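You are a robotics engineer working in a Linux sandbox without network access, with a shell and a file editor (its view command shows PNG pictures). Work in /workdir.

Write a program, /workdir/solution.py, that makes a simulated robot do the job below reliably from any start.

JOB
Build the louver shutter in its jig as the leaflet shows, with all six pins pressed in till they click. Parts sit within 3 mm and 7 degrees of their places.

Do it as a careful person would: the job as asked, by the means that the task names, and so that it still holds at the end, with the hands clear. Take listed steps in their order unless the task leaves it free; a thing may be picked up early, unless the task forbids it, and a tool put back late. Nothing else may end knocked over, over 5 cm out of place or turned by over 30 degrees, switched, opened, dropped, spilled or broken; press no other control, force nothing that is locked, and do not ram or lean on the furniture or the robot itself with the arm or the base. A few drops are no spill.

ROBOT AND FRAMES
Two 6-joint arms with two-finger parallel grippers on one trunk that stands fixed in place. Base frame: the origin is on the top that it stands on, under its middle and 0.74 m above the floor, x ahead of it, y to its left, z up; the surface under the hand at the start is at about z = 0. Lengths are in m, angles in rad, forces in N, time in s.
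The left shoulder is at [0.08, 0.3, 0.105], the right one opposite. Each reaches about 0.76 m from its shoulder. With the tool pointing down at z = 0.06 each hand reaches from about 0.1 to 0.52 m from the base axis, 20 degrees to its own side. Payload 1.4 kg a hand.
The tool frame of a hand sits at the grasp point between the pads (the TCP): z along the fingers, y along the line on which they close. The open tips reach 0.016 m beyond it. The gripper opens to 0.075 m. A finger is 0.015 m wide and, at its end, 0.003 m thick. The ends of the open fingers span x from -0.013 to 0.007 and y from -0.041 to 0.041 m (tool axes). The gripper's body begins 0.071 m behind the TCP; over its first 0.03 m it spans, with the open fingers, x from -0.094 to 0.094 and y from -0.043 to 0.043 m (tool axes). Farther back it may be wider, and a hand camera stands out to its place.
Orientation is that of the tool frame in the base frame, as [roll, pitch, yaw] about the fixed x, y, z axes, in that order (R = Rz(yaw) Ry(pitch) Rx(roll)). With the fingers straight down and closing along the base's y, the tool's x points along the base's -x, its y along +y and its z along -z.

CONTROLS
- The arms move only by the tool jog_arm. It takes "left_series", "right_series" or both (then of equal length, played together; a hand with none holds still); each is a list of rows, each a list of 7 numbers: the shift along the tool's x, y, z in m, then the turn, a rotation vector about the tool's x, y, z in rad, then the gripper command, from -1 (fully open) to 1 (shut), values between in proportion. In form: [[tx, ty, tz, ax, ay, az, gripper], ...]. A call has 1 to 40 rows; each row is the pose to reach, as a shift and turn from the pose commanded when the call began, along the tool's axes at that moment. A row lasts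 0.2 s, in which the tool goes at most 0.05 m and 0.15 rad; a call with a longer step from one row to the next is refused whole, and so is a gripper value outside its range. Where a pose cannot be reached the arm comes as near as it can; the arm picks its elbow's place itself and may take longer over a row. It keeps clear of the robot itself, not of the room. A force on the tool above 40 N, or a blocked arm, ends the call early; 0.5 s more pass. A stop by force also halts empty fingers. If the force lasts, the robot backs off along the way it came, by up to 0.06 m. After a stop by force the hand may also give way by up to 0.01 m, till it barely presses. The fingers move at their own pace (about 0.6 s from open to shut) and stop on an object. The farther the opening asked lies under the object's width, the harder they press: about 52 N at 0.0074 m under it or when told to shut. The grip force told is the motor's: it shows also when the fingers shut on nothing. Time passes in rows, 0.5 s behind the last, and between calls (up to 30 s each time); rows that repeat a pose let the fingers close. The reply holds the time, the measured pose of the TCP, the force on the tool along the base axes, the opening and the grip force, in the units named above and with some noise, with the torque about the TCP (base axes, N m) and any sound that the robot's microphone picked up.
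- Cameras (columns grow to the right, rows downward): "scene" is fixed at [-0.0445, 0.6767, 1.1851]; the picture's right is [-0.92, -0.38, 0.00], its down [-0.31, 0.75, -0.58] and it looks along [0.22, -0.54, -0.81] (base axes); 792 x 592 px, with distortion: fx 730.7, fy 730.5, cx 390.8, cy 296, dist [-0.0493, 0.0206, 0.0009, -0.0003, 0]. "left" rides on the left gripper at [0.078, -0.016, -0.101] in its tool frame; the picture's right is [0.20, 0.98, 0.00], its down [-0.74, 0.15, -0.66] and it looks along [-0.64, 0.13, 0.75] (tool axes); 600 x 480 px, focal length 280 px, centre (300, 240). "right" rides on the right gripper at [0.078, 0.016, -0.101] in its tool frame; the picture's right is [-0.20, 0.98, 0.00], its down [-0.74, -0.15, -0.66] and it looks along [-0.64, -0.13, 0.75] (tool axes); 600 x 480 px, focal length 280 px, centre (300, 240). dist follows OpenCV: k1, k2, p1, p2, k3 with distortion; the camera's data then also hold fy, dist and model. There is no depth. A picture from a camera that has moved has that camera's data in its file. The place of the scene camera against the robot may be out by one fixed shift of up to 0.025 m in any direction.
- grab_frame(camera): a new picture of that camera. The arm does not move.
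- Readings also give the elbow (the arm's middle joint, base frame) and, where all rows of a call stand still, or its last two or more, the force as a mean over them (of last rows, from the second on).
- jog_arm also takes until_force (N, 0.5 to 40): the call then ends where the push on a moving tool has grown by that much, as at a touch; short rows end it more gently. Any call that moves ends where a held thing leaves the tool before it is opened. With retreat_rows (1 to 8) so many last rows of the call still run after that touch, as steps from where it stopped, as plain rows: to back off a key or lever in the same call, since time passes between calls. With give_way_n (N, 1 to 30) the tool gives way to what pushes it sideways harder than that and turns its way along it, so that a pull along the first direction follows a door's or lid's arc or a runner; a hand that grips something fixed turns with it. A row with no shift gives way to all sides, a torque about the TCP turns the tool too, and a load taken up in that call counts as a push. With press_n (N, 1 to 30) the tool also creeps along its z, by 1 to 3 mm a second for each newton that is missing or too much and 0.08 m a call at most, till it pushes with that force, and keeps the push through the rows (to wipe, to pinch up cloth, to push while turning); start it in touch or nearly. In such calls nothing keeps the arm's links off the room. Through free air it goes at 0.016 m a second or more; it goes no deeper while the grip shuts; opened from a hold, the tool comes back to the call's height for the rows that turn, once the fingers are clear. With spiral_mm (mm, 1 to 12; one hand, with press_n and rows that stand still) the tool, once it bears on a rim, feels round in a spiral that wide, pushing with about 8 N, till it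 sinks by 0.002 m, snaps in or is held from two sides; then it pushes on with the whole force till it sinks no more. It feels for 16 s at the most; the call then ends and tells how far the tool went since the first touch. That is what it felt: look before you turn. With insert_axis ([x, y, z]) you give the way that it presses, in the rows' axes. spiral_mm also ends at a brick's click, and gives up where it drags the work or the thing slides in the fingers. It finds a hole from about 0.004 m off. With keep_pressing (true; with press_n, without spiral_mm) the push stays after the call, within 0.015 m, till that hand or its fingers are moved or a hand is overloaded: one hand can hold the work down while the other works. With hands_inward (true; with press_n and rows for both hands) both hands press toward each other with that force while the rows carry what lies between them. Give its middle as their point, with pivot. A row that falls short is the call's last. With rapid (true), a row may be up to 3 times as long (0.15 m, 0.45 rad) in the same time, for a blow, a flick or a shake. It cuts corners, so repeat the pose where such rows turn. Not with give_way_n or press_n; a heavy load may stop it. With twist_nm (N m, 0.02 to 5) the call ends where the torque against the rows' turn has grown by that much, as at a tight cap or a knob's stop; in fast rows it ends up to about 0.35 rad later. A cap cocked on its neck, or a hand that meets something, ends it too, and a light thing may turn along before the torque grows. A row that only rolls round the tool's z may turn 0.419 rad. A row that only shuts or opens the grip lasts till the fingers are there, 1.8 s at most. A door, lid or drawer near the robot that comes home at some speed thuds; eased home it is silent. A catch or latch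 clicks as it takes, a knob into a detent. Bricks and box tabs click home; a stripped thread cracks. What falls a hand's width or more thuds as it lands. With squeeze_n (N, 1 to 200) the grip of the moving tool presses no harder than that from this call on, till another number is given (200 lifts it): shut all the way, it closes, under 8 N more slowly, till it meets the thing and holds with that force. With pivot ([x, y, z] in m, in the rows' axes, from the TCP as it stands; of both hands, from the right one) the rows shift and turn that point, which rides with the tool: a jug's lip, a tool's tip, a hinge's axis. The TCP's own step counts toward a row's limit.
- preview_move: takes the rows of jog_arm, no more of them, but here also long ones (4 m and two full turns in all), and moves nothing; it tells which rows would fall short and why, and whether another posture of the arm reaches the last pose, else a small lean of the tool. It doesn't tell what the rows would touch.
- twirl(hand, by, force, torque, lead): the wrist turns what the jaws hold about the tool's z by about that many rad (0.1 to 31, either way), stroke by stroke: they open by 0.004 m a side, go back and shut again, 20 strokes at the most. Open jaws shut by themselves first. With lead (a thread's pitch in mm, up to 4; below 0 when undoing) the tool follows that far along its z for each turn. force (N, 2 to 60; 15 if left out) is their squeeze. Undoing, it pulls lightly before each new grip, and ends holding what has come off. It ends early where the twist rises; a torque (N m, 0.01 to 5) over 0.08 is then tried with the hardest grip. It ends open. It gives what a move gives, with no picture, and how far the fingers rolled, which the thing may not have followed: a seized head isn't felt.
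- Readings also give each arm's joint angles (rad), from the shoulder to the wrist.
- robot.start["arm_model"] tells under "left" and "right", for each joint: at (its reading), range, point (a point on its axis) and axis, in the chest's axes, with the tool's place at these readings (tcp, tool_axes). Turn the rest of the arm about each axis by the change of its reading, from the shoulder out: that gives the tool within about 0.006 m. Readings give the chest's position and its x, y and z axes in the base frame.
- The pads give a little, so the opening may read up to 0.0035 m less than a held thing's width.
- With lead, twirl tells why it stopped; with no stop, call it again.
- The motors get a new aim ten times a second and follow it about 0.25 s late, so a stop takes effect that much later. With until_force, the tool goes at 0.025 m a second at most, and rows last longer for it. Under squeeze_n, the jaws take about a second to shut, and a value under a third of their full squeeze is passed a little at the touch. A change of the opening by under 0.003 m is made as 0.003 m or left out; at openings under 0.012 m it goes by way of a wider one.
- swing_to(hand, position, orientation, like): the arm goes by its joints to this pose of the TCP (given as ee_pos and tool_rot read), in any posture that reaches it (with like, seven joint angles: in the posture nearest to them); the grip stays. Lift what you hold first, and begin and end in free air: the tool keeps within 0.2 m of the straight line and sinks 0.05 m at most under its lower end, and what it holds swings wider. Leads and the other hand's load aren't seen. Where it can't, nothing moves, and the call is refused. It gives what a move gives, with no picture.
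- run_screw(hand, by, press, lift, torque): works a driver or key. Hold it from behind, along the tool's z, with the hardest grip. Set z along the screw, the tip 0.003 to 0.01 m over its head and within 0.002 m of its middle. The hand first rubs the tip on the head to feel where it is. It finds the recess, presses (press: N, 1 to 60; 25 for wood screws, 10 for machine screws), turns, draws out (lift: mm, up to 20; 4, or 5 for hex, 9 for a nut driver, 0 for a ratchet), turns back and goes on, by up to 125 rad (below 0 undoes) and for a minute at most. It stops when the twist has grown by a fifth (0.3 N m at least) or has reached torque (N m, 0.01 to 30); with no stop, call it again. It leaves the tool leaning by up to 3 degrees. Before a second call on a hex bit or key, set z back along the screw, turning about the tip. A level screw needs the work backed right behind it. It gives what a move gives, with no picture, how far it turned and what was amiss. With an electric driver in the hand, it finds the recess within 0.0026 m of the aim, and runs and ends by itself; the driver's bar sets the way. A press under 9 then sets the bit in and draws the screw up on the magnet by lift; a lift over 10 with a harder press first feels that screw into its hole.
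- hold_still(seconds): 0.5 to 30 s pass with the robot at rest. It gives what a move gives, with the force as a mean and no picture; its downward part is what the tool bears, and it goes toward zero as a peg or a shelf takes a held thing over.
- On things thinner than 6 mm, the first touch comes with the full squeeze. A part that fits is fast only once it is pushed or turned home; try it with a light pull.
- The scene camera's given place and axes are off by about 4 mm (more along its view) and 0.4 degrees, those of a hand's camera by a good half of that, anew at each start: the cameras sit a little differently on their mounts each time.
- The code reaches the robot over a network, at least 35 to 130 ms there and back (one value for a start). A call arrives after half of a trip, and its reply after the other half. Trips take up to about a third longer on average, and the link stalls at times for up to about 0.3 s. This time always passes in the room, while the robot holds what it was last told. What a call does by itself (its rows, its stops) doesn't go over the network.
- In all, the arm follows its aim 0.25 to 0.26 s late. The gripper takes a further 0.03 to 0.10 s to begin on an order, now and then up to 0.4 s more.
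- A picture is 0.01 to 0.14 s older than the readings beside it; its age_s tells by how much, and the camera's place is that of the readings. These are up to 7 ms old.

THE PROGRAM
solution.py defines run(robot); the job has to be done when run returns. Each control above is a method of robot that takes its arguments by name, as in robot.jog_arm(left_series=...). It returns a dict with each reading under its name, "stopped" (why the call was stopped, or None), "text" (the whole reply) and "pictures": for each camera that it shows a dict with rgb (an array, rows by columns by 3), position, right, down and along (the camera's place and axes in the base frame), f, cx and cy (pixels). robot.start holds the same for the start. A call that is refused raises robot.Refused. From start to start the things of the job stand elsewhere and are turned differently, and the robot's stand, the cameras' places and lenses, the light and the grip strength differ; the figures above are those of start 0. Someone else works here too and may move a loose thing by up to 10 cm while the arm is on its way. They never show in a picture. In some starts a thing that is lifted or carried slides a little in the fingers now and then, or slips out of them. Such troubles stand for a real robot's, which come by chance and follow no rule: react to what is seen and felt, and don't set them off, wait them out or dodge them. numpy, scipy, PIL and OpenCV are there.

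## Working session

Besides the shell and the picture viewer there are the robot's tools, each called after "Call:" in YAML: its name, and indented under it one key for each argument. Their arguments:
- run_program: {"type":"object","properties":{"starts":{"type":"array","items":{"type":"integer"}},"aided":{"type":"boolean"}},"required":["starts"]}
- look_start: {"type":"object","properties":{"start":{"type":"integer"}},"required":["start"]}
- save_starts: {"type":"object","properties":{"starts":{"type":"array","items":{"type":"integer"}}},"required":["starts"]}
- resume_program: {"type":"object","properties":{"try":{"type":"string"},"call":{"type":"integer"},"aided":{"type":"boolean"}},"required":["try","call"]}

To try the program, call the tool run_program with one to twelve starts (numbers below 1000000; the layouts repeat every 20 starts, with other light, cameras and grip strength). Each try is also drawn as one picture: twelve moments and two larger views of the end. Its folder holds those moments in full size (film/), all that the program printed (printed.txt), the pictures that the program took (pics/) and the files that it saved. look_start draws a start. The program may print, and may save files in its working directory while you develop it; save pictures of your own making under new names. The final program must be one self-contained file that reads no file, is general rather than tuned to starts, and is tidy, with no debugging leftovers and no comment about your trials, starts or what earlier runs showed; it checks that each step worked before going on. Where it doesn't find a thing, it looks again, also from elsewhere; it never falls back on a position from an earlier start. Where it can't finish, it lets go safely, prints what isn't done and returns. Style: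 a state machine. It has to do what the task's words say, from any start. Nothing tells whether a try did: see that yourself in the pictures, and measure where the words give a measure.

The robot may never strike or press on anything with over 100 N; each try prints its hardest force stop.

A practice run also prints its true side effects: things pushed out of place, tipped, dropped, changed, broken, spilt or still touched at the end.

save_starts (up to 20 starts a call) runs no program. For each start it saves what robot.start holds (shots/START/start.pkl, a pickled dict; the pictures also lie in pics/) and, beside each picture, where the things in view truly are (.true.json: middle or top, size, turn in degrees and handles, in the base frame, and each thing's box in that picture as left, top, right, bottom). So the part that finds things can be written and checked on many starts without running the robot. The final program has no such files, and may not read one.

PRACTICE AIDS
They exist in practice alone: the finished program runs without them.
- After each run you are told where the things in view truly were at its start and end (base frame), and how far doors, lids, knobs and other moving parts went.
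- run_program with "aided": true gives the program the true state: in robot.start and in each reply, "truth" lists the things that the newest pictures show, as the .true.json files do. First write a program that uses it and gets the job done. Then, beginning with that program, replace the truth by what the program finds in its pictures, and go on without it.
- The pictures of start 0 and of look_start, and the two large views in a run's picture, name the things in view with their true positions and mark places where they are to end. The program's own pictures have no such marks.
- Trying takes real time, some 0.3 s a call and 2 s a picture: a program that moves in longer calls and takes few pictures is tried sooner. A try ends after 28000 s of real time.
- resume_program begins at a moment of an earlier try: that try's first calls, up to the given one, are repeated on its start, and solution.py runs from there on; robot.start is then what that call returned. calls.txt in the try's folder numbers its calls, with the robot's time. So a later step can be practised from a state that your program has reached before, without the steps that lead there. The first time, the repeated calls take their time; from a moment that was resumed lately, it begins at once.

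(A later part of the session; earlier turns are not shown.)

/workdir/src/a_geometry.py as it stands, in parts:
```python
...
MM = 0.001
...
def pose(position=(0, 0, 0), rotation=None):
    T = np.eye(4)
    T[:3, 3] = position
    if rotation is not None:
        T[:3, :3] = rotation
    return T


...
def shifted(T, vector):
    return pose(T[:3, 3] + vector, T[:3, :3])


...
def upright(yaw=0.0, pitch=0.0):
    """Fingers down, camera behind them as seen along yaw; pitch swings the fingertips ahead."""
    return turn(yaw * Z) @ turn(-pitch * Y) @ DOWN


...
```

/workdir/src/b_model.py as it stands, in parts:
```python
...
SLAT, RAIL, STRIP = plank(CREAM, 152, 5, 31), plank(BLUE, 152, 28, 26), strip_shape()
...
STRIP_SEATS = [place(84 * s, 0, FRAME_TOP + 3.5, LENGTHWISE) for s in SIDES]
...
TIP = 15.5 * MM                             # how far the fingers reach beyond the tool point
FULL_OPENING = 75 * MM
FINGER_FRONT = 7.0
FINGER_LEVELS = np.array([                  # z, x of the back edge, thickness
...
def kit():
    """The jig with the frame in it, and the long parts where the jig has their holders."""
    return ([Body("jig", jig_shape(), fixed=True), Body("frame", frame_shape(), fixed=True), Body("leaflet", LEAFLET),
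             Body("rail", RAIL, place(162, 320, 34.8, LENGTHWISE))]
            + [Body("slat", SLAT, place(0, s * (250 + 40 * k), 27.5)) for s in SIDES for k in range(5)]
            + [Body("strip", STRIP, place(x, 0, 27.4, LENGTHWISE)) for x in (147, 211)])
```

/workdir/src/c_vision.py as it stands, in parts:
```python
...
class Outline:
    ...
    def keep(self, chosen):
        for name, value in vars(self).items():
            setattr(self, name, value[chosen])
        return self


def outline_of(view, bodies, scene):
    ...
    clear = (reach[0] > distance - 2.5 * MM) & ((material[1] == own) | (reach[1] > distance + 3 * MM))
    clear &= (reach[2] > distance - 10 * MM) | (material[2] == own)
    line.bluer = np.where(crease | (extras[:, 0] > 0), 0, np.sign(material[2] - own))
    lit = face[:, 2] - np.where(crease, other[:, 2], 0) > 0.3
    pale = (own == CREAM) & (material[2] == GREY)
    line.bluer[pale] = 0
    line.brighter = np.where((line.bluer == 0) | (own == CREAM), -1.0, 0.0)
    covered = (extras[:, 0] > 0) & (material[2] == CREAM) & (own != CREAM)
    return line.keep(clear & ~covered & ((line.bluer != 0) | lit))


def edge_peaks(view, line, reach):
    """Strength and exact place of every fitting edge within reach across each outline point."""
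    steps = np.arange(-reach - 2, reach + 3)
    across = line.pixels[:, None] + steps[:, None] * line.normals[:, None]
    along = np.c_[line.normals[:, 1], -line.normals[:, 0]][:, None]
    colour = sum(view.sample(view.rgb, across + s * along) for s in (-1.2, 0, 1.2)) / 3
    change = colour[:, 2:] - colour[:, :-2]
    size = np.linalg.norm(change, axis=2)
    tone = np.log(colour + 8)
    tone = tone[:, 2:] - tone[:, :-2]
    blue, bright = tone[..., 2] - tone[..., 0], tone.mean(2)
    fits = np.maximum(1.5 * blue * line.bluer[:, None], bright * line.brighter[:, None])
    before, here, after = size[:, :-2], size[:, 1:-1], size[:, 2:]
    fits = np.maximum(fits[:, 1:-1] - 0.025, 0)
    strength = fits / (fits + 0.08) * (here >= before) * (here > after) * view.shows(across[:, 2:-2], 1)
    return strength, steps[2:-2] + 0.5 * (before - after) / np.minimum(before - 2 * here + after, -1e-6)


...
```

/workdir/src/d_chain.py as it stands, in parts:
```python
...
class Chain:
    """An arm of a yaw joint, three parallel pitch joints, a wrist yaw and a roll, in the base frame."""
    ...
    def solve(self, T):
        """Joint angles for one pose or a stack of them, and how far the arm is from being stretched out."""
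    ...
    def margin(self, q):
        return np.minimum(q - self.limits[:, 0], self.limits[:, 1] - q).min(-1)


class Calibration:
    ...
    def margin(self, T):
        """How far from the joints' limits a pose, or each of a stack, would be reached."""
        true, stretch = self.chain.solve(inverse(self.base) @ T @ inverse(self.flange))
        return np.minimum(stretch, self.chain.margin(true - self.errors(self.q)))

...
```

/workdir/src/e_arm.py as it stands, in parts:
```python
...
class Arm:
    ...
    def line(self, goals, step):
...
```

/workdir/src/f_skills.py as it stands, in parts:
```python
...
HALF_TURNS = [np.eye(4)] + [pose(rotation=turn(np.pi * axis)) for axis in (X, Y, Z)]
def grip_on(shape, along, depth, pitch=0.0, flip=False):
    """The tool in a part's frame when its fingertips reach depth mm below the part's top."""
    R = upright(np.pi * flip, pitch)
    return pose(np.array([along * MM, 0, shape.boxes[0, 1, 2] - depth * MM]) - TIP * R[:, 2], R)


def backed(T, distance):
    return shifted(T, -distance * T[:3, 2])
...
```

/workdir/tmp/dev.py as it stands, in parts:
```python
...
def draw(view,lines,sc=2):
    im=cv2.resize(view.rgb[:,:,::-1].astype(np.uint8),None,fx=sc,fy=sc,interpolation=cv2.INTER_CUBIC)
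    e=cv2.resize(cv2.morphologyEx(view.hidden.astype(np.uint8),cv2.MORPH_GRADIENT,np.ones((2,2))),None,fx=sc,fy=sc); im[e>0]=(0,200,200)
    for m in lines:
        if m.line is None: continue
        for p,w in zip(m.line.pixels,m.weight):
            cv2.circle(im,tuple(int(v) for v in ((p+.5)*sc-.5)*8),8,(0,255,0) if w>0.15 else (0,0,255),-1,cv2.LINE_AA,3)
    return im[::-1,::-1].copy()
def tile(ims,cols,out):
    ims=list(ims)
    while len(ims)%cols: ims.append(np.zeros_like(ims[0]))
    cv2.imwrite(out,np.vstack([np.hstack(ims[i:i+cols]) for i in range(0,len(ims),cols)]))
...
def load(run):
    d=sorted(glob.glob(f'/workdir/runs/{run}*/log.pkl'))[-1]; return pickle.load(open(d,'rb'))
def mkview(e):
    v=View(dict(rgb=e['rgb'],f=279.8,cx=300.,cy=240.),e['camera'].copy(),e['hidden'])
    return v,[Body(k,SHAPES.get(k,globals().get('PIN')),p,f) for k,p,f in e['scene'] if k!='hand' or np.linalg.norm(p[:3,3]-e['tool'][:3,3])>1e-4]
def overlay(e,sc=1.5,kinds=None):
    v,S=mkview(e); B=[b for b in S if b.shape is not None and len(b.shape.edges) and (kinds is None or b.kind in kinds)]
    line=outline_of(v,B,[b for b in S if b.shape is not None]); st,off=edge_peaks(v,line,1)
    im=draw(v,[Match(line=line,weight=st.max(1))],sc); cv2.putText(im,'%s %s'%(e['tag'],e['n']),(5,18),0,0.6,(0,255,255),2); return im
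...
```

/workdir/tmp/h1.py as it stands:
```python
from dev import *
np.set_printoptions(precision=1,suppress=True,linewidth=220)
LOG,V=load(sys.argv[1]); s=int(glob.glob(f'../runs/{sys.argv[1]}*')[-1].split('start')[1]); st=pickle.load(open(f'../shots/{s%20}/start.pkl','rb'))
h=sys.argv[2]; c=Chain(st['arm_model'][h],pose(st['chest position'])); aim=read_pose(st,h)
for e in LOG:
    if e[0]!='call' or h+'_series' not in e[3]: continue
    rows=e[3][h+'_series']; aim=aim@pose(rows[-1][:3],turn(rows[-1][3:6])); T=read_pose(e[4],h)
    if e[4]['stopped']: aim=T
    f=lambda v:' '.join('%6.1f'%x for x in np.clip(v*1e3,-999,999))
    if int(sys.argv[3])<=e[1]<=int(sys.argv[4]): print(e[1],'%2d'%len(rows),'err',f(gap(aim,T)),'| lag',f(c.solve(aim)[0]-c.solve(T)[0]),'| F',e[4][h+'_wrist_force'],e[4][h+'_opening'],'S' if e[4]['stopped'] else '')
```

Call:
run_program:
  starts: [6,1]

```text
start 6: the program ran to its end; ended at 448 s after 187 calls; force stops 0; side effects: none; picture: runs/013_start6/film.png
truly, at the start (base frame, m): louver slat middle [0.284, 0.345, 0.028], turned -90.0 degrees; louver slat middle [0.284, 0.385, 0.028], turned -90.0 degrees; louver slat middle [0.284, 0.425, 0.028], turned -90.0 degrees; louver slat middle [0.284, 0.465, 0.028], turned -90.0 degrees; louver slat middle [0.284, 0.505, 0.028], turned -90.0 degrees; louver slat middle [0.284, -0.155, 0.028], turned -90.0 degrees; louver slat middle [0.284, -0.195, 0.028], turned -90.0 degrees; louver slat middle [0.284, -0.235, 0.028], turned -90.0 degrees; louver slat middle [0.284, -0.275, 0.028], turned -90.0 degrees; louver slat middle [0.284, -0.315, 0.028], turned -90.0 degrees; middle rail middle [0.446, 0.415, 0.035], turned 0.0 degrees; cover strip middle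 [0.431, 0.095, 0.028], turned -90.0 degrees; cover strip middle [0.495, 0.095, 0.028], turned -90.0 degrees; strip pin middle [0.421, -0.395, 0.007], turned 153.0 degrees; strip pin middle [0.511, -0.316, 0.019], turned 173.0 degrees; strip pin middle [0.358, -0.349, 0.019], turned 154.0 degrees
truly, at the end (base frame, m): louver slat middle [0.285, 0.232, 0.027], turned 90.0 degrees; louver slat middle [0.285, 0.208, 0.027], turned 90.0 degrees; louver slat middle [0.284, 0.183, 0.027], turned 90.0 degrees; louver slat middle [0.284, -0.012, 0.027], turned 90.0 degrees; louver slat middle [0.284, -0.047, 0.04], turned 92.0 degrees; louver slat middle [0.284, -0.155, 0.028], turned -90.0 degrees; louver slat middle [0.284, -0.195, 0.028], turned -90.0 degrees; louver slat middle [0.284, -0.235, 0.028], turned -90.0 degrees; louver slat middle [0.284, -0.275, 0.028], turned -90.0 degrees; louver slat middle [0.284, -0.315, 0.028], turned -90.0 degrees; middle rail middle [0.446, 0.415, 0.035], turned 0.0 degrees; cover strip middle [0.431, 0.095, 0.028], turned -90.0 degrees; cover strip middle [0.495, 0.095, 0.028], turned -90.0 degrees; strip pin middle [0.421, -0.395, 0.007], turned 153.0 degrees; strip pin middle [0.511, -0.316, 0.019], turned 173.0 degrees; strip pin middle [0.358, -0.349, 0.019], turned 154.0 degrees
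 -0.41  0.  ]
 L orient True [ 0.54  0.79  0.11 -0.   -0.03  0.12]
 R orient True [-0.66  0.85  0.    0.01 -0.04  0.16]
 seen True [ 0.1  -0.2   0.76  0.66 -0.24  0.02]
 at [ 0.01 -0.33  0.13  0.16 -0.12 -0.26] 
 shut 0.0039 [-3.  -1.2 -0.3] [-0.4, 1.1, 0.6]
 held 0.0039 True [ 0.    0.   -0.25 -0.16 -0.01  0.08] [-14.94   0.    21.76  -0.16  -0.16   0.08]
 held True [ 1.69  0.1   0.22 -0.01  0.2   0.1 ] frame [-0.15  1.27  0.21]
 held True [ 0.06 -0.04  0.01  0.06 -0.    0.01] off [ 0.68 -0.5  49.61 -0.18 -4.9   0.03]
 near [-2.24  1.2  33.04  0.08 -5.88  0.27] [-1.8 -3.  -1.3]
 far [-1.06  0.22 23.75  0.06 -0.96 -0.08] [1.8 0.4 0.9]
 in 0 [-0.1   0.34  0.59 -0.1   0.12 -0.06] [ 0.  -0.8  0.2]
 end True [ 0.    0.16 -0.89  0.98 -0.18 -0.03]
8 found True [-0.5  -0.3   0.01  0.19 -0.02  0.11]
 grip 0.0039 [ 0.23  0.05  0.24  0.09 -0.02 -0.29]
 held True [-0.44 -0.04 -0.26  0.02 -0.38  0.04]
 L orient True [ 0.34  0.46  0.03 -0.02  0.02  0.1 ]
 R orient True [-0.62  0.92  0.01  0.01 -0.03  0.14]
 seen True [ 0.1  -0.12  0.9   0.41 -0.35  0.02]
 at [ 1.01  0.24 -0.47 -0.05  0.07 -0.2 ] 
 shut 0.0039 [-1.8 -1.7 -0.4] [0.4, 0.2, 0.9]
 held 0.0039 True [ 0.02 -0.01 -0.26 -0.15  0.04  0.04] [-16.3   -0.01  21.57  -0.15  -0.27   0.04]
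 held False [0. 0. 0. 0. 0. 0.] frame [0.4  0.73 0.06]
 held True [-0.01 -0.01  0.    0.02 -0.01  0.05] off [ 2.53 -1.34 49.63 -0.03 -5.01 -0.17]
 near [-1.65  0.65 32.72  0.11 -5.95  0.52] [3.7 0.8 0. ]
 far [-0.27  0.82 22.07 -0.04 -1.14  0.31] [ 3.9  1.5 -0.2]
 in 0 [ 1.56  0.04 -0.07 -0.04 -0.22 -0.05] [2.2 1.9 0.5]
 end True [ 0.    0.09 -0.51  0.44 -0.18 -0.03]
9 found True [-0.46 -0.3   0.02  0.11 -0.03  0.15]
 grip 0.0039 [-0.22  0.21 -0.29  0.01  0.22 -0.19]
 held True [-0.35 -0.   -0.26  0.   -0.44  0.05]
 L orient True [ 0.36  0.37 -0.03  0.01 -0.01  0.09]
 R orient True [-0.26  0.26  0.08  0.02 -0.01  0.04]
 seen True [ 0.    0.04  1.73  0.5  -0.38  0.06]
 at [-0.63  0.3  -0.77 -0.01  0.04 -0.03] 
 shut 0.0039 [-0.2 -0.1  0.8] [1.1, -0.1, -0.8]
 held 0.0039 True [-0.03 -0.08 -0.21 -0.03 -0.09  0.08] [-14.42  -0.08  25.09  -0.03  -0.12   0.08]
 held True [ 1.1   0.11  0.18 -0.    0.12  0.07] frame [0.52 0.91 0.05]
 held True [ 0.   -0.   -0.03 -0.09  0.02 -0.06] off [ 2.65 -0.58 49.69  0.07 -5.01  0.02]
 near [-2.28  0.2  32.66  0.11 -5.75  0.29] [2.9 1.  0.6]
 far [-1.33  1.49 23.03  0.37 -0.85  0.76] [-1.6 -1.5  2.5]
 in 21 [-0.99  1.63 21.22  0.52  0.36  0.81] [-2.5 -1.2  2. ]
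 end False [-0.   0.  10.5  0.   0.   0. ]

start 1: the program ran to its end; ended at 387 s after 172 calls; force stops 0; side effects: none; picture: runs/013_start1/film.png
truly, at the start (base frame, m): louver slat middle [0.284, 0.295, 0.028], turned -90.0 degrees; louver slat middle [0.284, 0.335, 0.028], turned -90.0 degrees; louver slat middle [0.284, 0.375, 0.028], turned -90.0 degrees; louver slat middle [0.284, 0.415, 0.028], turned -90.0 degrees; louver slat middle [0.284, 0.455, 0.028], turned -90.0 degrees; louver slat middle [0.284, -0.205, 0.028], turned -90.0 degrees; louver slat middle [0.284, -0.245, 0.028], turned -90.0 degrees; louver slat middle [0.284, -0.285, 0.028], turned -90.0 degrees; louver slat middle [0.284, -0.325, 0.028], turned -90.0 degrees; louver slat middle [0.284, -0.365, 0.028], turned -90.0 degrees; middle rail middle [0.446, 0.365, 0.035], turned 0.0 degrees; cover strip middle [0.431, 0.045, 0.028], turned -90.0 degrees; cover strip middle [0.495, 0.045, 0.028], turned -90.0 degrees; strip pin middle [0.319, -0.436, 0.007], turned -118.0 degrees; strip pin middle [0.497, -0.185, 0.02], turned 172.0 degrees; strip pin middle [0.516, -0.378, 0.02], turned -124.0 degrees
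truly, at the end (base frame, m): louver slat middle [0.284, 0.182, 0.027], turned 90.0 degrees; louver slat middle [0.284, 0.158, 0.027], turned 90.0 degrees; louver slat middle [0.283, 0.133, 0.027], turned 90.0 degrees; louver slat middle [0.284, -0.062, 0.027], turned 90.0 degrees; louver slat middle [0.284, -0.086, 0.027], turned 90.0 degrees; louver slat middle [0.284, -0.205, 0.028], turned -90.0 degrees; louver slat middle [0.284, -0.245, 0.028], turned -90.0 degrees; louver slat middle [0.284, -0.285, 0.028], turned -90.0 degrees; louver slat middle [0.284, -0.325, 0.028], turned -90.0 degrees; louver slat middle [0.284, -0.365, 0.028], turned -90.0 degrees; middle rail middle [0.446, 0.365, 0.035], turned 0.0 degrees; cover strip middle [0.431, 0.045, 0.028], turned -90.0 degrees; cover strip middle [0.495, 0.045, 0.028], turned -90.0 degrees; strip pin middle [0.319, -0.436, 0.007], turned -118.0 degrees; strip pin middle [0.496, -0.186, 0.02], turned -119.0 degrees; strip pin middle [0.514, -0.378, 0.02], turned -163.0 degrees
rient True [ 0.35  0.48 -0.04 -0.    0.03  0.05]
 R orient True [-0.47  0.91  0.24  0.03 -0.11  0.15]
 seen True [ 0.15 -0.41 -0.51  0.68  0.09 -0.03]
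 at [ 0.27 -0.13  1.3   0.14 -0.2  -0.24] 
 shut 0.0038 [-0.5 -1.3 -0.8] [-0.4, 1.3, -0.4]
 held 0.0038 True [ 0.09 -0.04 -0.46 -0.2   0.24 -0.03] [-15.06  -0.04  21.37  -0.2    0.06  -0.03]
 held True [ 0.32  0.08  0.11  0.02 -0.03  0.08] frame [0.08 1.16 0.21]
 held True [ 0.06 -0.01  0.    0.04 -0.05 -0.03] off [ 0.2  -0.44 50.18  0.03 -4.93  0.18]
 near [-2.41  0.68 32.98  0.2  -5.77  0.51] [ 0.3 -1.1  0.3]
 far [-1.08  0.79 22.96  0.   -1.11  0.06] [ 0.6 -0.5  0. ]
 in 0 [-0.18  0.72  0.78 -0.04  0.02  0.05] [-0.4 -0.6 -0.2]
 end True [-0.    0.08 -0.57  0.26 -0.14 -0.01]
8 found True [-0.43  0.15  0.01 -0.06 -0.02  0.05]
 grip 0.0038 [ 1.47  0.25  0.01  0.14 -0.21 -0.07]
 held True [-0.14 -0.09  0.08 -0.   -0.49 -0.05]
 L orient True [ 0.35  0.45 -0.01 -0.01  0.    0.07]
 R orient True [-0.56  0.8  -0.05  0.   -0.03  0.13]
 seen True [ 0.15 -0.27  0.66  0.63 -0.19 -0.  ]
 at [ 0.24  0.   -0.04  0.04 -0.01 -0.22] 
 shut 0.0041 [-2.9 -1.6 -0.1] [0.1, 0.7, 0.6]
 held 0.0038 True [ 0.08 -0.04 -0.45 -0.2   0.21 -0.02] [-15.03  -0.04  21.39  -0.2   -0.    -0.02]
 held True [0.51 0.01 0.08 0.03 0.   0.08] frame [0.52 0.94 0.06]
 held True [ 0.04 -0.01  0.    0.03 -0.03  0.01] off [ 1.62 -1.14 50.03  0.04 -4.87  0.07]
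 near [-2.28  1.09 32.59  0.18 -5.89  0.97] [ 0.3 -0.7 -0.7]
 far [-1.   -0.18 22.67  0.03 -0.87  0.3 ] [ 0.9 -0.7  1.6]
 in 0 [ 0.77  0.02  0.03 -0.03 -0.11 -0.03] [ 1.2 -0.3  0. ]
 end True [-0.    0.13 -0.79  0.54 -0.12 -0.02]
9 found True [-0.48 -0.11 -0.    0.05 -0.01  0.08]
 grip 0.0038 [-0.34 -0.38 -0.39  0.22  0.01  0.05]
 held True [-0.64 -0.18  0.09  0.11 -0.53 -0.02]
 L orient True [ 0.25  0.42 -0.24  0.02  0.06  0.09]
 R orient True [-0.78  0.85  0.1   0.01 -0.03  0.16]
 seen True [ 0.1  -0.3   0.14  0.77 -0.14  0.01]
 at [ 0.36 -0.29  0.49  0.09 -0.11  0.14] 
 shut 0.0038 [ 0.  -0.5 -0.5] [0.0, 1.0, 2.0]
 held 0.0038 True [ 0.09 -0.08 -0.5  -0.17  0.24 -0.04] [-15.22  -0.08  24.34  -0.17   0.38  -0.04]
 held True [1.53 0.06 0.18 0.01 0.11 0.1 ] frame [0.25 1.16 0.09]
 held True [-0.02  0.   -0.    0.   -0.02 -0.03] off [ 1.58 -1.25 50.   -0.05 -4.95  0.34]
 near [-2.3   0.86 33.07  0.07 -5.58  0.73] [ 1.1 -0.3 -1.1]
 far [-1.72  0.67 22.36  0.01 -0.76  0.43] [ 0.5 -0.5 -1.9]
 in 22 [ 0.57 -0.35 21.76 -0.07 -0.1  -0.05] [-0.7  0.3  0.1]
 end True [ 0.01  0.07 -1.46  1.25 -0.08 -0.04]
```

```bash
cd /workdir/tmp; export OMP_NUM_THREADS=1; python - <<'EOF'
from dev import *
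LOG,V=load('013_start6'); last={e['tag']:e for e in V}
tile([overlay(last[t],1.0) for t in ('give','take','take2','taken','far','end')],3,'a.png')
EOF
```

```text
(no output)
```

View /workdir/tmp/a.png

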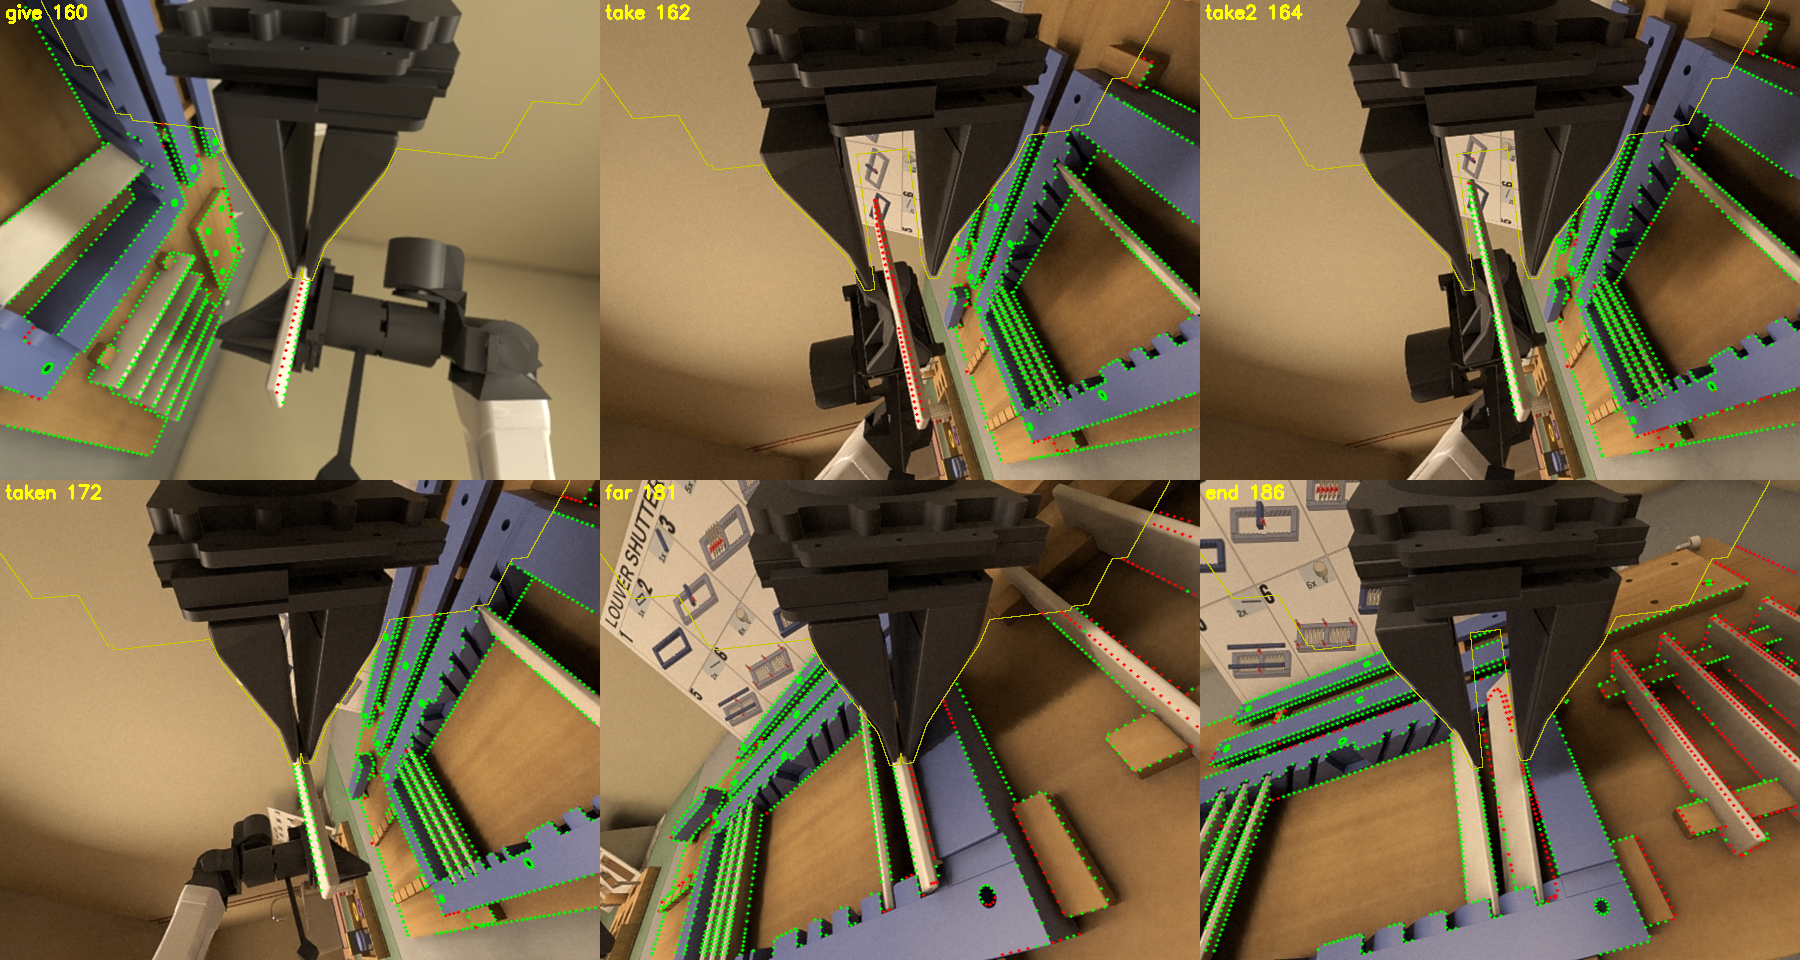

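```bash
cd /workdir/tmp; export OMP_NUM_THREADS=1; python - <<'EOF'
from dev import *
LOG,V=load('013_start6'); ims=[]
for t in ('mouth','near','far'):
    E=[e for e in V if e['tag']==t]
    ims+= [draw(mkview(e)[0],[],4)[355*4:440*4,285*4:375*4] for e in E]
tile(ims,5,'a.png')
EOF
python h1.py 013_start6 right 174 186
```

```text
175 16 err    0.1   -0.6   -0.3   -1.9    1.1   -2.4 | lag    1.6    0.4   -0.6   -1.5   -1.6   -0.1 | F [1.7, 0.9, -0.6] 0.0039 
176 12 err    0.1   -0.2   -0.6   -2.1    1.2    0.5 | lag    0.3   -2.4    0.8   -1.5   -0.9    1.8 | F [-0.4, 1.3, 0.1] 0.0039 
178 29 err    3.0    0.4   -0.3    0.2  -12.2   -4.1 | lag    0.7   -2.2   -0.4   14.0   -6.1   -0.4 | F [2.9, 1.0, 0.6] 0.0039 
180 18 err    2.9    0.8    0.7    5.2  -19.3    0.5 | lag    0.3    2.5   -1.2   16.5   -2.9    2.9 | F [-1.6, -1.5, 2.5] 0.0039 
182 14 err   -1.3    0.3    0.7    7.2   -5.0   16.6 | lag   -0.3   -0.8    1.4   -3.7   10.9   16.8 | F [-2.5, -1.2, 2.0] 0.0039 
183  2 err   -1.4    1.6    1.6   11.1   -0.0   10.7 | lag   -2.6    0.3    0.5    1.3   12.5    4.0 | F [-0.9, -2.1, 1.9] 0.0118 
184 17 err    0.4    0.5   -1.1   -3.2   -6.1   -1.6 | lag   -3.5    1.1   -4.1    9.4   -6.9   -3.3 | F [2.7, 0.8, -1.1] 0.0118 
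185  8 err    0.2    2.6    1.1   18.5   -4.9   14.7 | lag   -0.2    2.8   -2.5   12.8   14.0   12.1 | F [-2.3, -1.8, -1.3] 0.0219 
```

View /workdir/tmp/a.png

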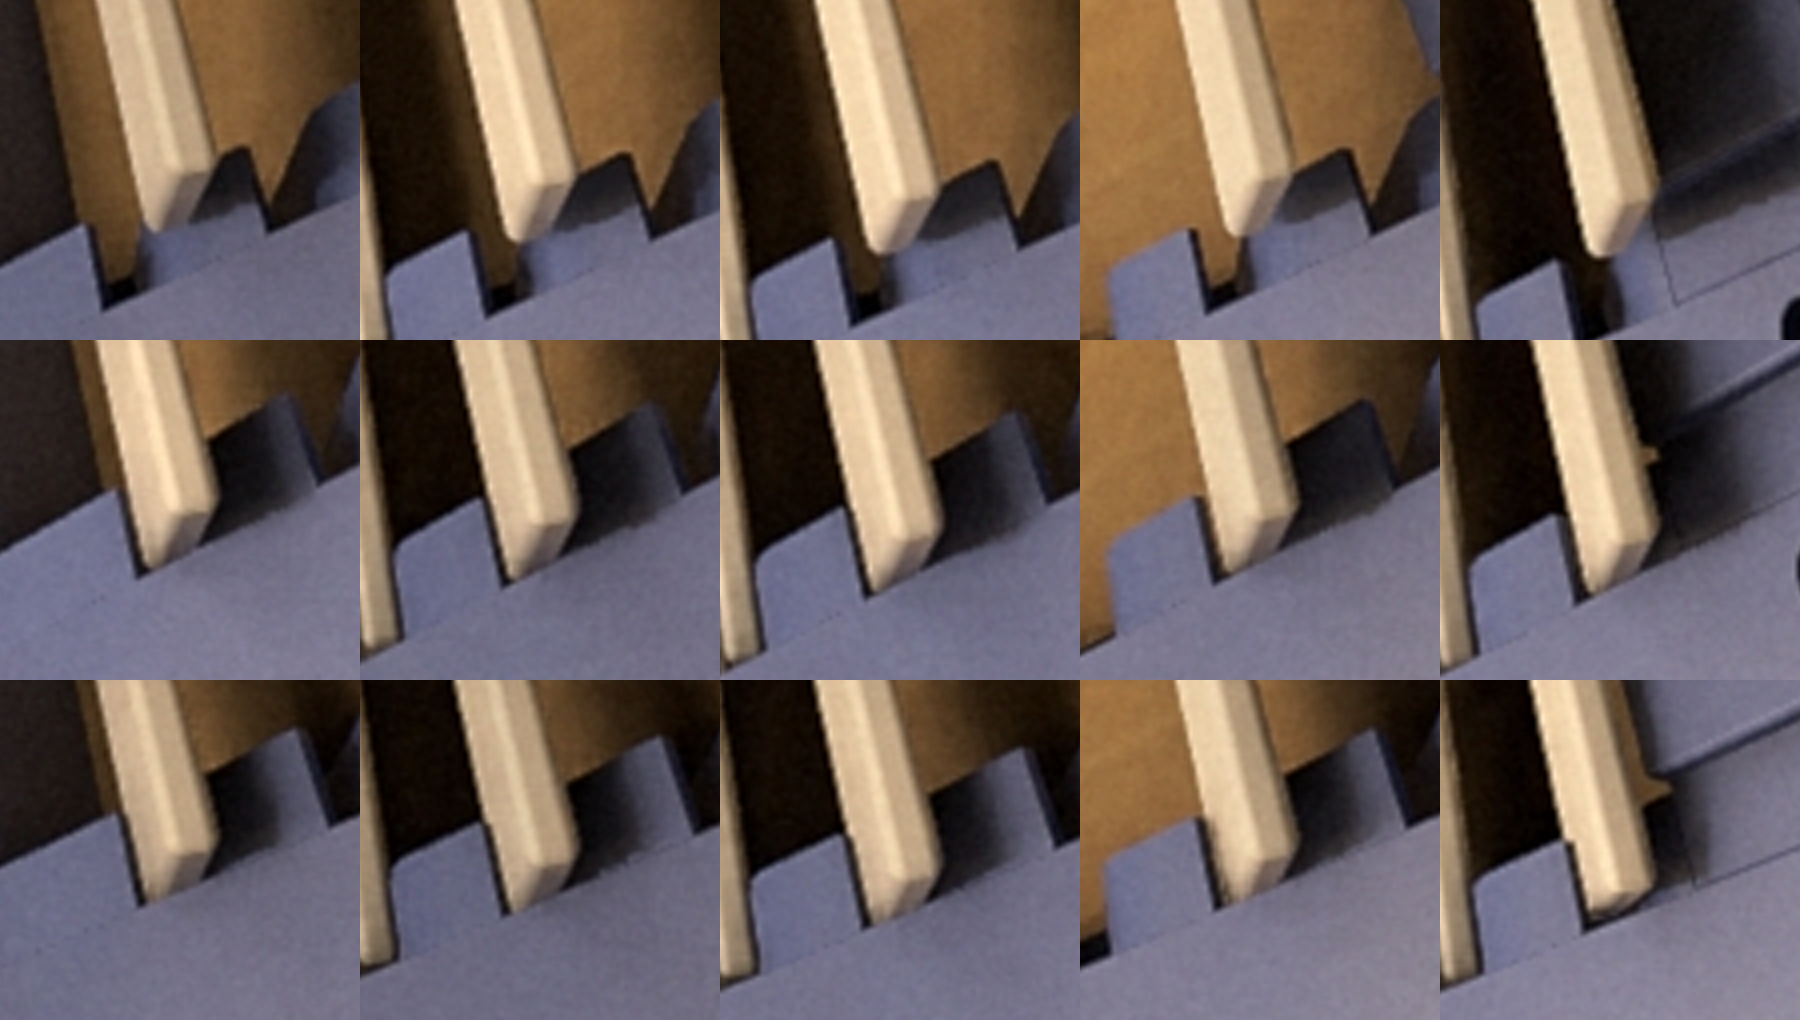

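```bash
cd /workdir; python - <<'EOF'
p='src/c_vision.py'; s=open(p).read()
s=s.replace("""    fits = np.maximum(1.5 * blue * line.bluer[:, None], bright * line.brighter[:, None])
""","""    fits = np.maximum(1.5 * blue * line.bluer[:, None], bright * line.brighter[:, None])
""")
s=s.replace("return line.keep(clear & ~covered & ((line.bluer != 0) | lit))","return line.keep(clear & ~covered & ((line.bluer != 0) | lit | (pale & ~crease)))")
open(p,'w').write(s)
p='src/f_skills.py'; s=open(p).read()
s=s.replace('''    """The tool in a part's frame when its fingertips reach depth mm below the part's top."""
    R = upright(np.pi * flip, pitch)
    return pose(np.array([along * MM, 0, shape.boxes[0, 1, 2] - depth * MM]) - TIP * R[:, 2], R)
''','''    """The tool in a part's frame when its fingertips reach depth mm below the part's top."""
    R = upright(0, pitch)
    lowest = min(R[2] @ corner for corner in TIP_CORNERS)
    grip = pose((along * MM - TIP * R[0, 2], 0, shape.boxes[0, 1, 2] - depth * MM - lowest), R)
    return HALF_TURNS[3 * flip] @ grip
''')
open(p,'w').write(s)
p='src/b_model.py'; s=open(p).read()
s=s.replace("FULL_OPENING = 75 * MM\n","TIP_CORNERS = np.array([(-5 * MM, 0, TIP), (7 * MM, 0, TIP)])\nFULL_OPENING = 75 * MM\n")
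open(p,'w').write(s)
EOF
cd tmp; export OMP_NUM_THREADS=1; cat > k3.py <<'EOF'
from dev import *
st=pickle.load(open('../shots/6/start.pkl','rb'))
C={h:Chain(st['arm_model'][h],pose(st['chest position'])) for h in ('left','right')}
def mg(h,T):
    q,s=C[h].solve(T); return np.minimum(s,C[h].margin(q))
S=kit()
for y0 in (-0.055,0.045,0.095):
  W=pose([0.284,y0,0])
  for b,seat in ((S[14],STRIP_SEATS[0]),(S[15],STRIP_SEATS[1])):
    res=[]
    for h in C:
      for flip in (0,1):
        for along in range(-150,20,15):
          for pitch in np.arange(-0.3,0.75,0.1):
            G=grip_on(STRIP,along,5.5,pitch,flip)
            m=min(mg(h,W@shifted(P@G,dz*Z)) for P in (b.pose,seat) for dz in (0,0.04))
            if m>0.1: res.append((abs(along)/100+abs(pitch)*2,h,flip,along,round(pitch,1),round(m,2)))
    print(y0,b.pose[0,3],[r[1:] for r in sorted(res)[:4]])
EOF
python k3.py
```

```text
-0.055 0.147 [('right', 0, 0, np.float64(0.1), np.float64(0.14)), ('right', 0, -30, np.float64(0.0), np.float64(0.11)), ('right', 0, -15, np.float64(0.1), np.float64(0.17)), ('right', 0, 0, np.float64(0.2), np.float64(0.24))]
-0.055 0.211 [('right', 0, 0, np.float64(0.4), np.float64(0.17)), ('right', 0, -30, np.float64(0.3), np.float64(0.11)), ('right', 0, -15, np.float64(0.4), np.float64(0.2)), ('right', 0, 15, np.float64(0.4), np.float64(0.14))]
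0.045 0.147 [('left', 1, 0, np.float64(0.1), np.float64(0.11)), ('left', 1, -15, np.float64(0.1), np.float64(0.15)), ('left', 1, 0, np.float64(0.2), np.float64(0.23)), ('left', 1, -45, np.float64(0.0), np.float64(0.12))]
0.045 0.211 [('left', 1, 0, np.float64(0.4), np.float64(0.15)), ('left', 1, -15, np.float64(0.4), np.float64(0.18)), ('left', 1, 0, np.float64(0.5), np.float64(0.28)), ('left', 1, -45, np.float64(0.3), np.float64(0.12))]
0.095 0.147 [('left', 1, 0, np.float64(0.0), np.float64(0.13)), ('left', 1, -15, np.float64(0.0), np.float64(0.16)), ('left', 1, 0, np.float64(0.1), np.float64(0.22)), ('left', 1, -30, np.float64(0.0), np.float64(0.19))]
0.095 0.211 [('left', 0, 15, np.float64(-0.2), np.float64(0.14)), ('left', 0, 0, np.float64(-0.3), np.float64(0.13)), ('left', 1, 0, np.float64(0.3), np.float64(0.13)), ('left', 0, 15, np.float64(-0.3), np.float64(0.18))]
```

```bash
cd /workdir; export OMP_NUM_THREADS=1; python - <<'EOF'
import json,glob
for s in (0,1,6):
    for f in sorted(glob.glob(f'shots/{s}/pics/*.true.json')):
        d=json.load(open(f)); L=d if isinstance(d,list) else d.get('things',d)
        for t in L:
            if 'pin' in t['name']: print(s,f.split('/')[-1],t)
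EOF
ls runs/003_start2/pics | head -50 | tr '\n' ' '; ls runs/006_start7/pics | tr '\n' ' '; cat dev/explore3.py | head -60
```

```text
0 000_left.true.json {'name': 'strip pin', 'centre': [0.298, -0.28, 0.02], 'size': [0.015, 0.015, 0.026], 'yaw': -4.0, 'tilt': 90, 'foot_top_z': [0.012, 0.027]}
0 000_left.true.json {'name': 'strip pin', 'centre': [0.368, -0.274, 0.02], 'size': [0.015, 0.015, 0.026], 'yaw': 157.0, 'tilt': 90, 'foot_top_z': [0.012, 0.027]}
0 000_left.true.json {'name': 'strip pin', 'centre': [0.228, -0.536, 0.007], 'size': [0.015, 0.015, 0.026], 'yaw': -112.0, 'tilt': 90, 'foot_top_z': [-0.001, 0.016]}
0 000_right.true.json {'name': 'strip pin', 'centre': [0.298, -0.28, 0.02], 'size': [0.015, 0.015, 0.026], 'yaw': -4.0, 'tilt': 90, 'foot_top_z': [0.012, 0.027], 'box': [571, 162, 598, 192]}
0 000_right.true.json {'name': 'strip pin', 'centre': [0.368, -0.274, 0.02], 'size': [0.015, 0.015, 0.026], 'yaw': 157.0, 'tilt': 90, 'foot_top_z': [0.012, 0.027], 'box': [546, 229, 566, 253]}
0 000_right.true.json {'name': 'strip pin', 'centre': [0.228, -0.536, 0.007], 'size': [0.015, 0.015, 0.026], 'yaw': -112.0, 'tilt': 90, 'foot_top_z': [-0.001, 0.016], 'box': [254, 141, 273, 173]}
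0 000_scene.true.json {'name': 'strip pin', 'centre': [0.298, -0.28, 0.02], 'size': [0.015, 0.015, 0.026], 'yaw': -4.0, 'tilt': 90, 'foot_top_z': [0.012, 0.027], 'box': [407, 225, 419, 233]}
0 000_scene.true.json {'name': 'strip pin', 'centre': [0.368, -0.274, 0.02], 'size': [0.015, 0.015, 0.026], 'yaw': 157.0, 'tilt': 90, 'foot_top_z': [0.012, 0.027], 'box': [375, 215, 387, 223]}
0 000_scene.true.json {'name': 'strip pin', 'centre': [0.228, -0.536, 0.007], 'size': [0.015, 0.015, 0.026], 'yaw': -112.0, 'tilt': 90, 'foot_top_z': [-0.001, 0.016], 'box': [477, 158, 487, 167]}
1 000_left.true.json {'name': 'strip pin', 'centre': [0.319, -0.436, 0.007], 'size': [0.015, 0.015, 0.026], 'yaw': -118.0, 'tilt': 90, 'foot_top_z': [-0.003, 0.018]}
1 000_left.true.json {'name': 'strip pin', 'centre': [0.497, -0.185, 0.02], 'size': [0.015, 0.015, 0.026], 'yaw': 172.0, 'tilt': 90, 'foot_top_z': [0.012, 0.027]}
1 000_left.true.json {'name': 'strip pin', 'centre': [0.516, -0.378, 0.02], 'size': [0.015, 0.015, 0.026], 'yaw': -124.0, 'tilt': 90, 'foot_top_z': [0.012, 0.027]}
1 000_right.true.json {'name': 'strip pin', 'centre': [0.319, -0.436, 0.007], 'size': [0.015, 0.015, 0.026], 'yaw': -118.0, 'tilt': 90, 'foot_top_z': [-0.003, 0.018], 'box': [49, 33, 82, 80]}
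1 000_right.true.json {'name': 'strip pin', 'centre': [0.497, -0.185, 0.02], 'size': [0.015, 0.015, 0.026], 'yaw': 172.0, 'tilt': 90, 'foot_top_z': [0.012, 0.027], 'box': [433, 194, 457, 221]}
1 000_right.true.json {'name': 'strip pin', 'centre': [0.516, -0.378, 0.02], 'size': [0.015, 0.015, 0.026], 'yaw': -124.0, 'tilt': 90, 'foot_top_z': [0.012, 0.027], 'box': [243, 246, 266, 262]}
1 000_scene.true.json {'name': 'strip pin', 'centre': [0.319, -0.436, 0.007], 'size': [0.015, 0.015, 0.026], 'yaw': -118.0, 'tilt': 90, 'foot_top_z': [-0.003, 0.018]}
1 000_scene.true.json {'name': 'strip pin', 'centre': [0.497, -0.185, 0.02], 'size': [0.015, 0.015, 0.026], 'yaw': 172.0, 'tilt': 90, 'foot_top_z': [0.012, 0.027], 'box': [342, 296, 349, 302]}
1 000_scene.true.json {'name': 'strip pin', 'centre': [0.516, -0.378, 0.02], 'size': [0.015, 0.015, 0.026], 'yaw': -124.0, 'tilt': 90, 'foot_top_z': [0.012, 0.027], 'box': [363, 279, 368, 285]}
6 000_left.true.json {'name': 'strip pin', 'centre': [0.421, -0.395, 0.007], 'size': [0.015, 0.015, 0.026], 'yaw': 153.0, 'tilt': 90, 'foot_top_z': [-0.001, 0.016]}
6 000_left.true.json {'name': 'strip pin', 'centre': [0.511, -0.316, 0.019], 'size': [0.015, 0.015, 0.026], 'yaw': 173.0, 'tilt': 90, 'foot_top_z': [0.011, 0.028]}
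6 000_left.true.json {'name': 'strip pin', 'centre': [0.358, -0.349, 0.019], 'size': [0.015, 0.015, 0.026], 'yaw': 154.0, 'tilt': 90, 'foot_top_z': [0.011, 0.028]}
6 000_right.true.json {'name': 'strip pin', 'centre': [0.421, -0.395, 0.007], 'size': [0.015, 0.015, 0.026], 'yaw': 153.0, 'tilt': 90, 'foot_top_z': [-0.001, 0.016], 'box': [182, 177, 213, 195]}
6 000_right.true.json {'name': 'strip pin', 'centre': [0.511, -0.316, 0.019], 'size': [0.015, 0.015, 0.026], 'yaw': 173.0, 'tilt': 90, 'foot_top_z': [0.011, 0.028], 'box': [292, 243, 318, 258]}
6 000_right.true.json {'name': 'strip pin', 'centre': [0.358, -0.349, 0.019], 'size': [0.015, 0.015, 0.026], 'yaw': 154.0, 'tilt': 90, 'foot_top_z': [0.011, 0.028], 'box': [193, 86, 232, 112]}
6 000_scene.true.json {'name': 'strip pin', 'centre': [0.421, -0.395, 0.007], 'size': [0.015, 0.015, 0.026], 'yaw': 153.0, 'tilt': 90, 'foot_top_z': [-0.001, 0.016], 'box': [512, 84, 524, 91]}
6 000_scene.true.json {'name': 'strip pin', 'centre': [0.511, -0.316, 0.019], 'size': [0.015, 0.015, 0.026], 'yaw': 173.0, 'tilt': 90, 'foot_top_z': [0.011, 0.028], 'box': [461, 70, 472, 77]}
6 000_scene.true.json {'name': 'strip pin', 'centre': [0.358, -0.349, 0.019], 'size': [0.015, 0.015, 0.026], 'yaw': 154.0, 'tilt': 90, 'foot_top_z': [0.011, 0.028], 'box': [516, 112, 528, 119]}
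000_left.json 000_left.png 000_right.json 000_right.png 000_scene.json 000_scene.png 003_left.json 003_left.png 005_left.json 005_left.png 007_left.json 007_left.png 009_left.json 009_left.png 011_left.json 011_left.png 015_right.json 015_right.png 017_right.json 017_right.png 019_right.json 019_right.png 021_right.json 021_right.png 023_right.json 023_right.png 025_right.json 025_right.png 027_right.json 027_right.png 029_right.json 029_right.png 030_scene.json 030_scene.png 000_left.json 000_left.png 000_right.json 000_right.png 000_scene.json 000_scene.png 003_left.json 003_left.png 005_left.json 005_left.png 008_left.json 008_left.png 010_left.json 010_left.png 015_left.json 015_left.png 021_left.json 021_left.png 027_left.json 027_left.png 029_left.json 029_left.png 032_left.json 032_left.png 034_left.json 034_left.png 037_left.json 037_left.png 042_left.json 042_left.png 048_left.json 048_left.png 053_left.json 053_left.png 056_left.json 056_left.png 058_left.json 058_left.png 061_left.json 061_left.png 063_left.json 063_left.png 069_left.json 069_left.png 075_left.json 075_left.png 080_left.json 080_left.png 083_left.json 083_left.png 086_left.json 086_left.png 089_left.json 089_left.png 091_left.json 091_left.png 097_left.json 097_left.png 102_left.json 102_left.png 108_left.json 108_left.png 110_left.json 110_left.png 113_left.json 113_left.png 115_left.json 115_left.png 118_left.json 118_left.png 123_left.json 123_left.png 129_left.json 129_left.png 134_left.json 134_left.png 136_left.json 136_left.png 139_left.json 139_left.png 141_left.json 141_left.png 144_left.json 144_left.png 149_left.json 149_left.png 154_left.json 154_left.png 160_left.json 160_left.png 162_left.json 162_left.png 165_left.json 165_left.png 169_right.json 169_right.png 171_right.json 171_right.png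 173_right.json 173_right.png 176_right.json 176_right.png 181_right.json 181_right.png 186_right.json 186_right.png 192_right.json 192_right.png 194_right.json 194_right.png 196_right.json 196_right.png 198_right.json 198_right.png 201_right.json 201_right.png 206_right.json 206_right.png 211_right.json 211_right.png 216_right.json 216_right.png 219_right.json 219_right.png 221_right.json 221_right.png 223_right.json 223_right.png 226_right.json 226_right.png 231_right.json 231_right.png 236_right.json 236_right.png 241_right.json 241_right.png 244_right.json 244_right.png 246_right.json 246_right.png 248_right.json 248_right.png 250_right.json 250_right.png 256_right.json 256_right.png 261_right.json 261_right.png 266_right.json 266_right.png 269_right.json 269_right.png 271_right.json 271_right.png 273_right.json 273_right.png 275_right.json 275_right.png 281_right.json 281_right.png 286_right.json 286_right.png 291_right.json 291_right.png 293_right.json 293_right.png 295_right.json 295_right.png 298_right.json 298_right.png 300_right.json 300_right.png 305_right.json 305_right.png 310_right.json 310_right.png 315_right.json 315_right.png 317_right.json 317_right.png 320_right.json 320_right.png 322_right.json 322_right.png 324_right.json 324_right.png 
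def run(robot):
    robot = Rec(robot); scene = kit(); arms = {h: Arm(robot, h, scene) for h in ('left', 'right')}
    out = []; rng = np.random.default_rng(1)
    P = np.array([3.5, 7, 7, 14, 13, 11]) * 1e-3
    alt = lambda a, n, rep=1, end=0: [f for k in range(n) for f in [(-1) ** k * (a + (end - a) * k / n)] * rep] + [0]
    pats = dict(B=[0, 0, 1.3, 1.3, -1, -1, 0.7, 0.7, -0.4, -0.4, 0], C=alt(1.5, 10), D=alt(2.5, 14), E=alt(1.3, 8, 2), F=alt(1.6, 24), G=alt(1.0, 6, 2), H=alt(1.4, 14, 2, 0.2))
    for h, T in (('right', pose([0.0, -0.1, 0.12], turn(0.75 * X) @ upright(0, 0.0))), ('left', pose([0.0, 0.15, 0.11], upright(0, 0.1)))):
        a = arms[h]; a.find_jig(robot.start['pictures'][h]); home = a.tool; a.travel(T)
        base = a.chain.solve(a.aim)[0]; T0, pts, ax = a.chain.forward(base); J = np.cross(ax, T0[:3, 3] - pts).T
        sg = min(product((-1, 1), repeat=6), key=lambda s: np.linalg.norm(J @ (P * s))); print(sg, J @ (P * sg) * 1e3)
        for k in range(10):
            for name, pat in pats.items():
                G = about(T0[:3, 3], rng.normal(size=6) * np.r_[[0.003] * 3, [0.01] * 3]) @ T0; q = a.chain.solve(G)[0]
                a.jog([a.chain.forward(q + P * sg * f)[0] for f in [0] + pat]); out.append((h, name, gap(a.aim, read_pose(a.reply, h)), q - a.model.q))
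        for name in pats:
            e = np.array([o[2] for o in out if o[:2] == (h, name)]) * 1e3
            print(h, name, 'mean', e.mean(0).round(1), 'std', e.std(0))
        a.travel(home)
    pickle.dump(out, open('log.pkl', 'wb'))
```

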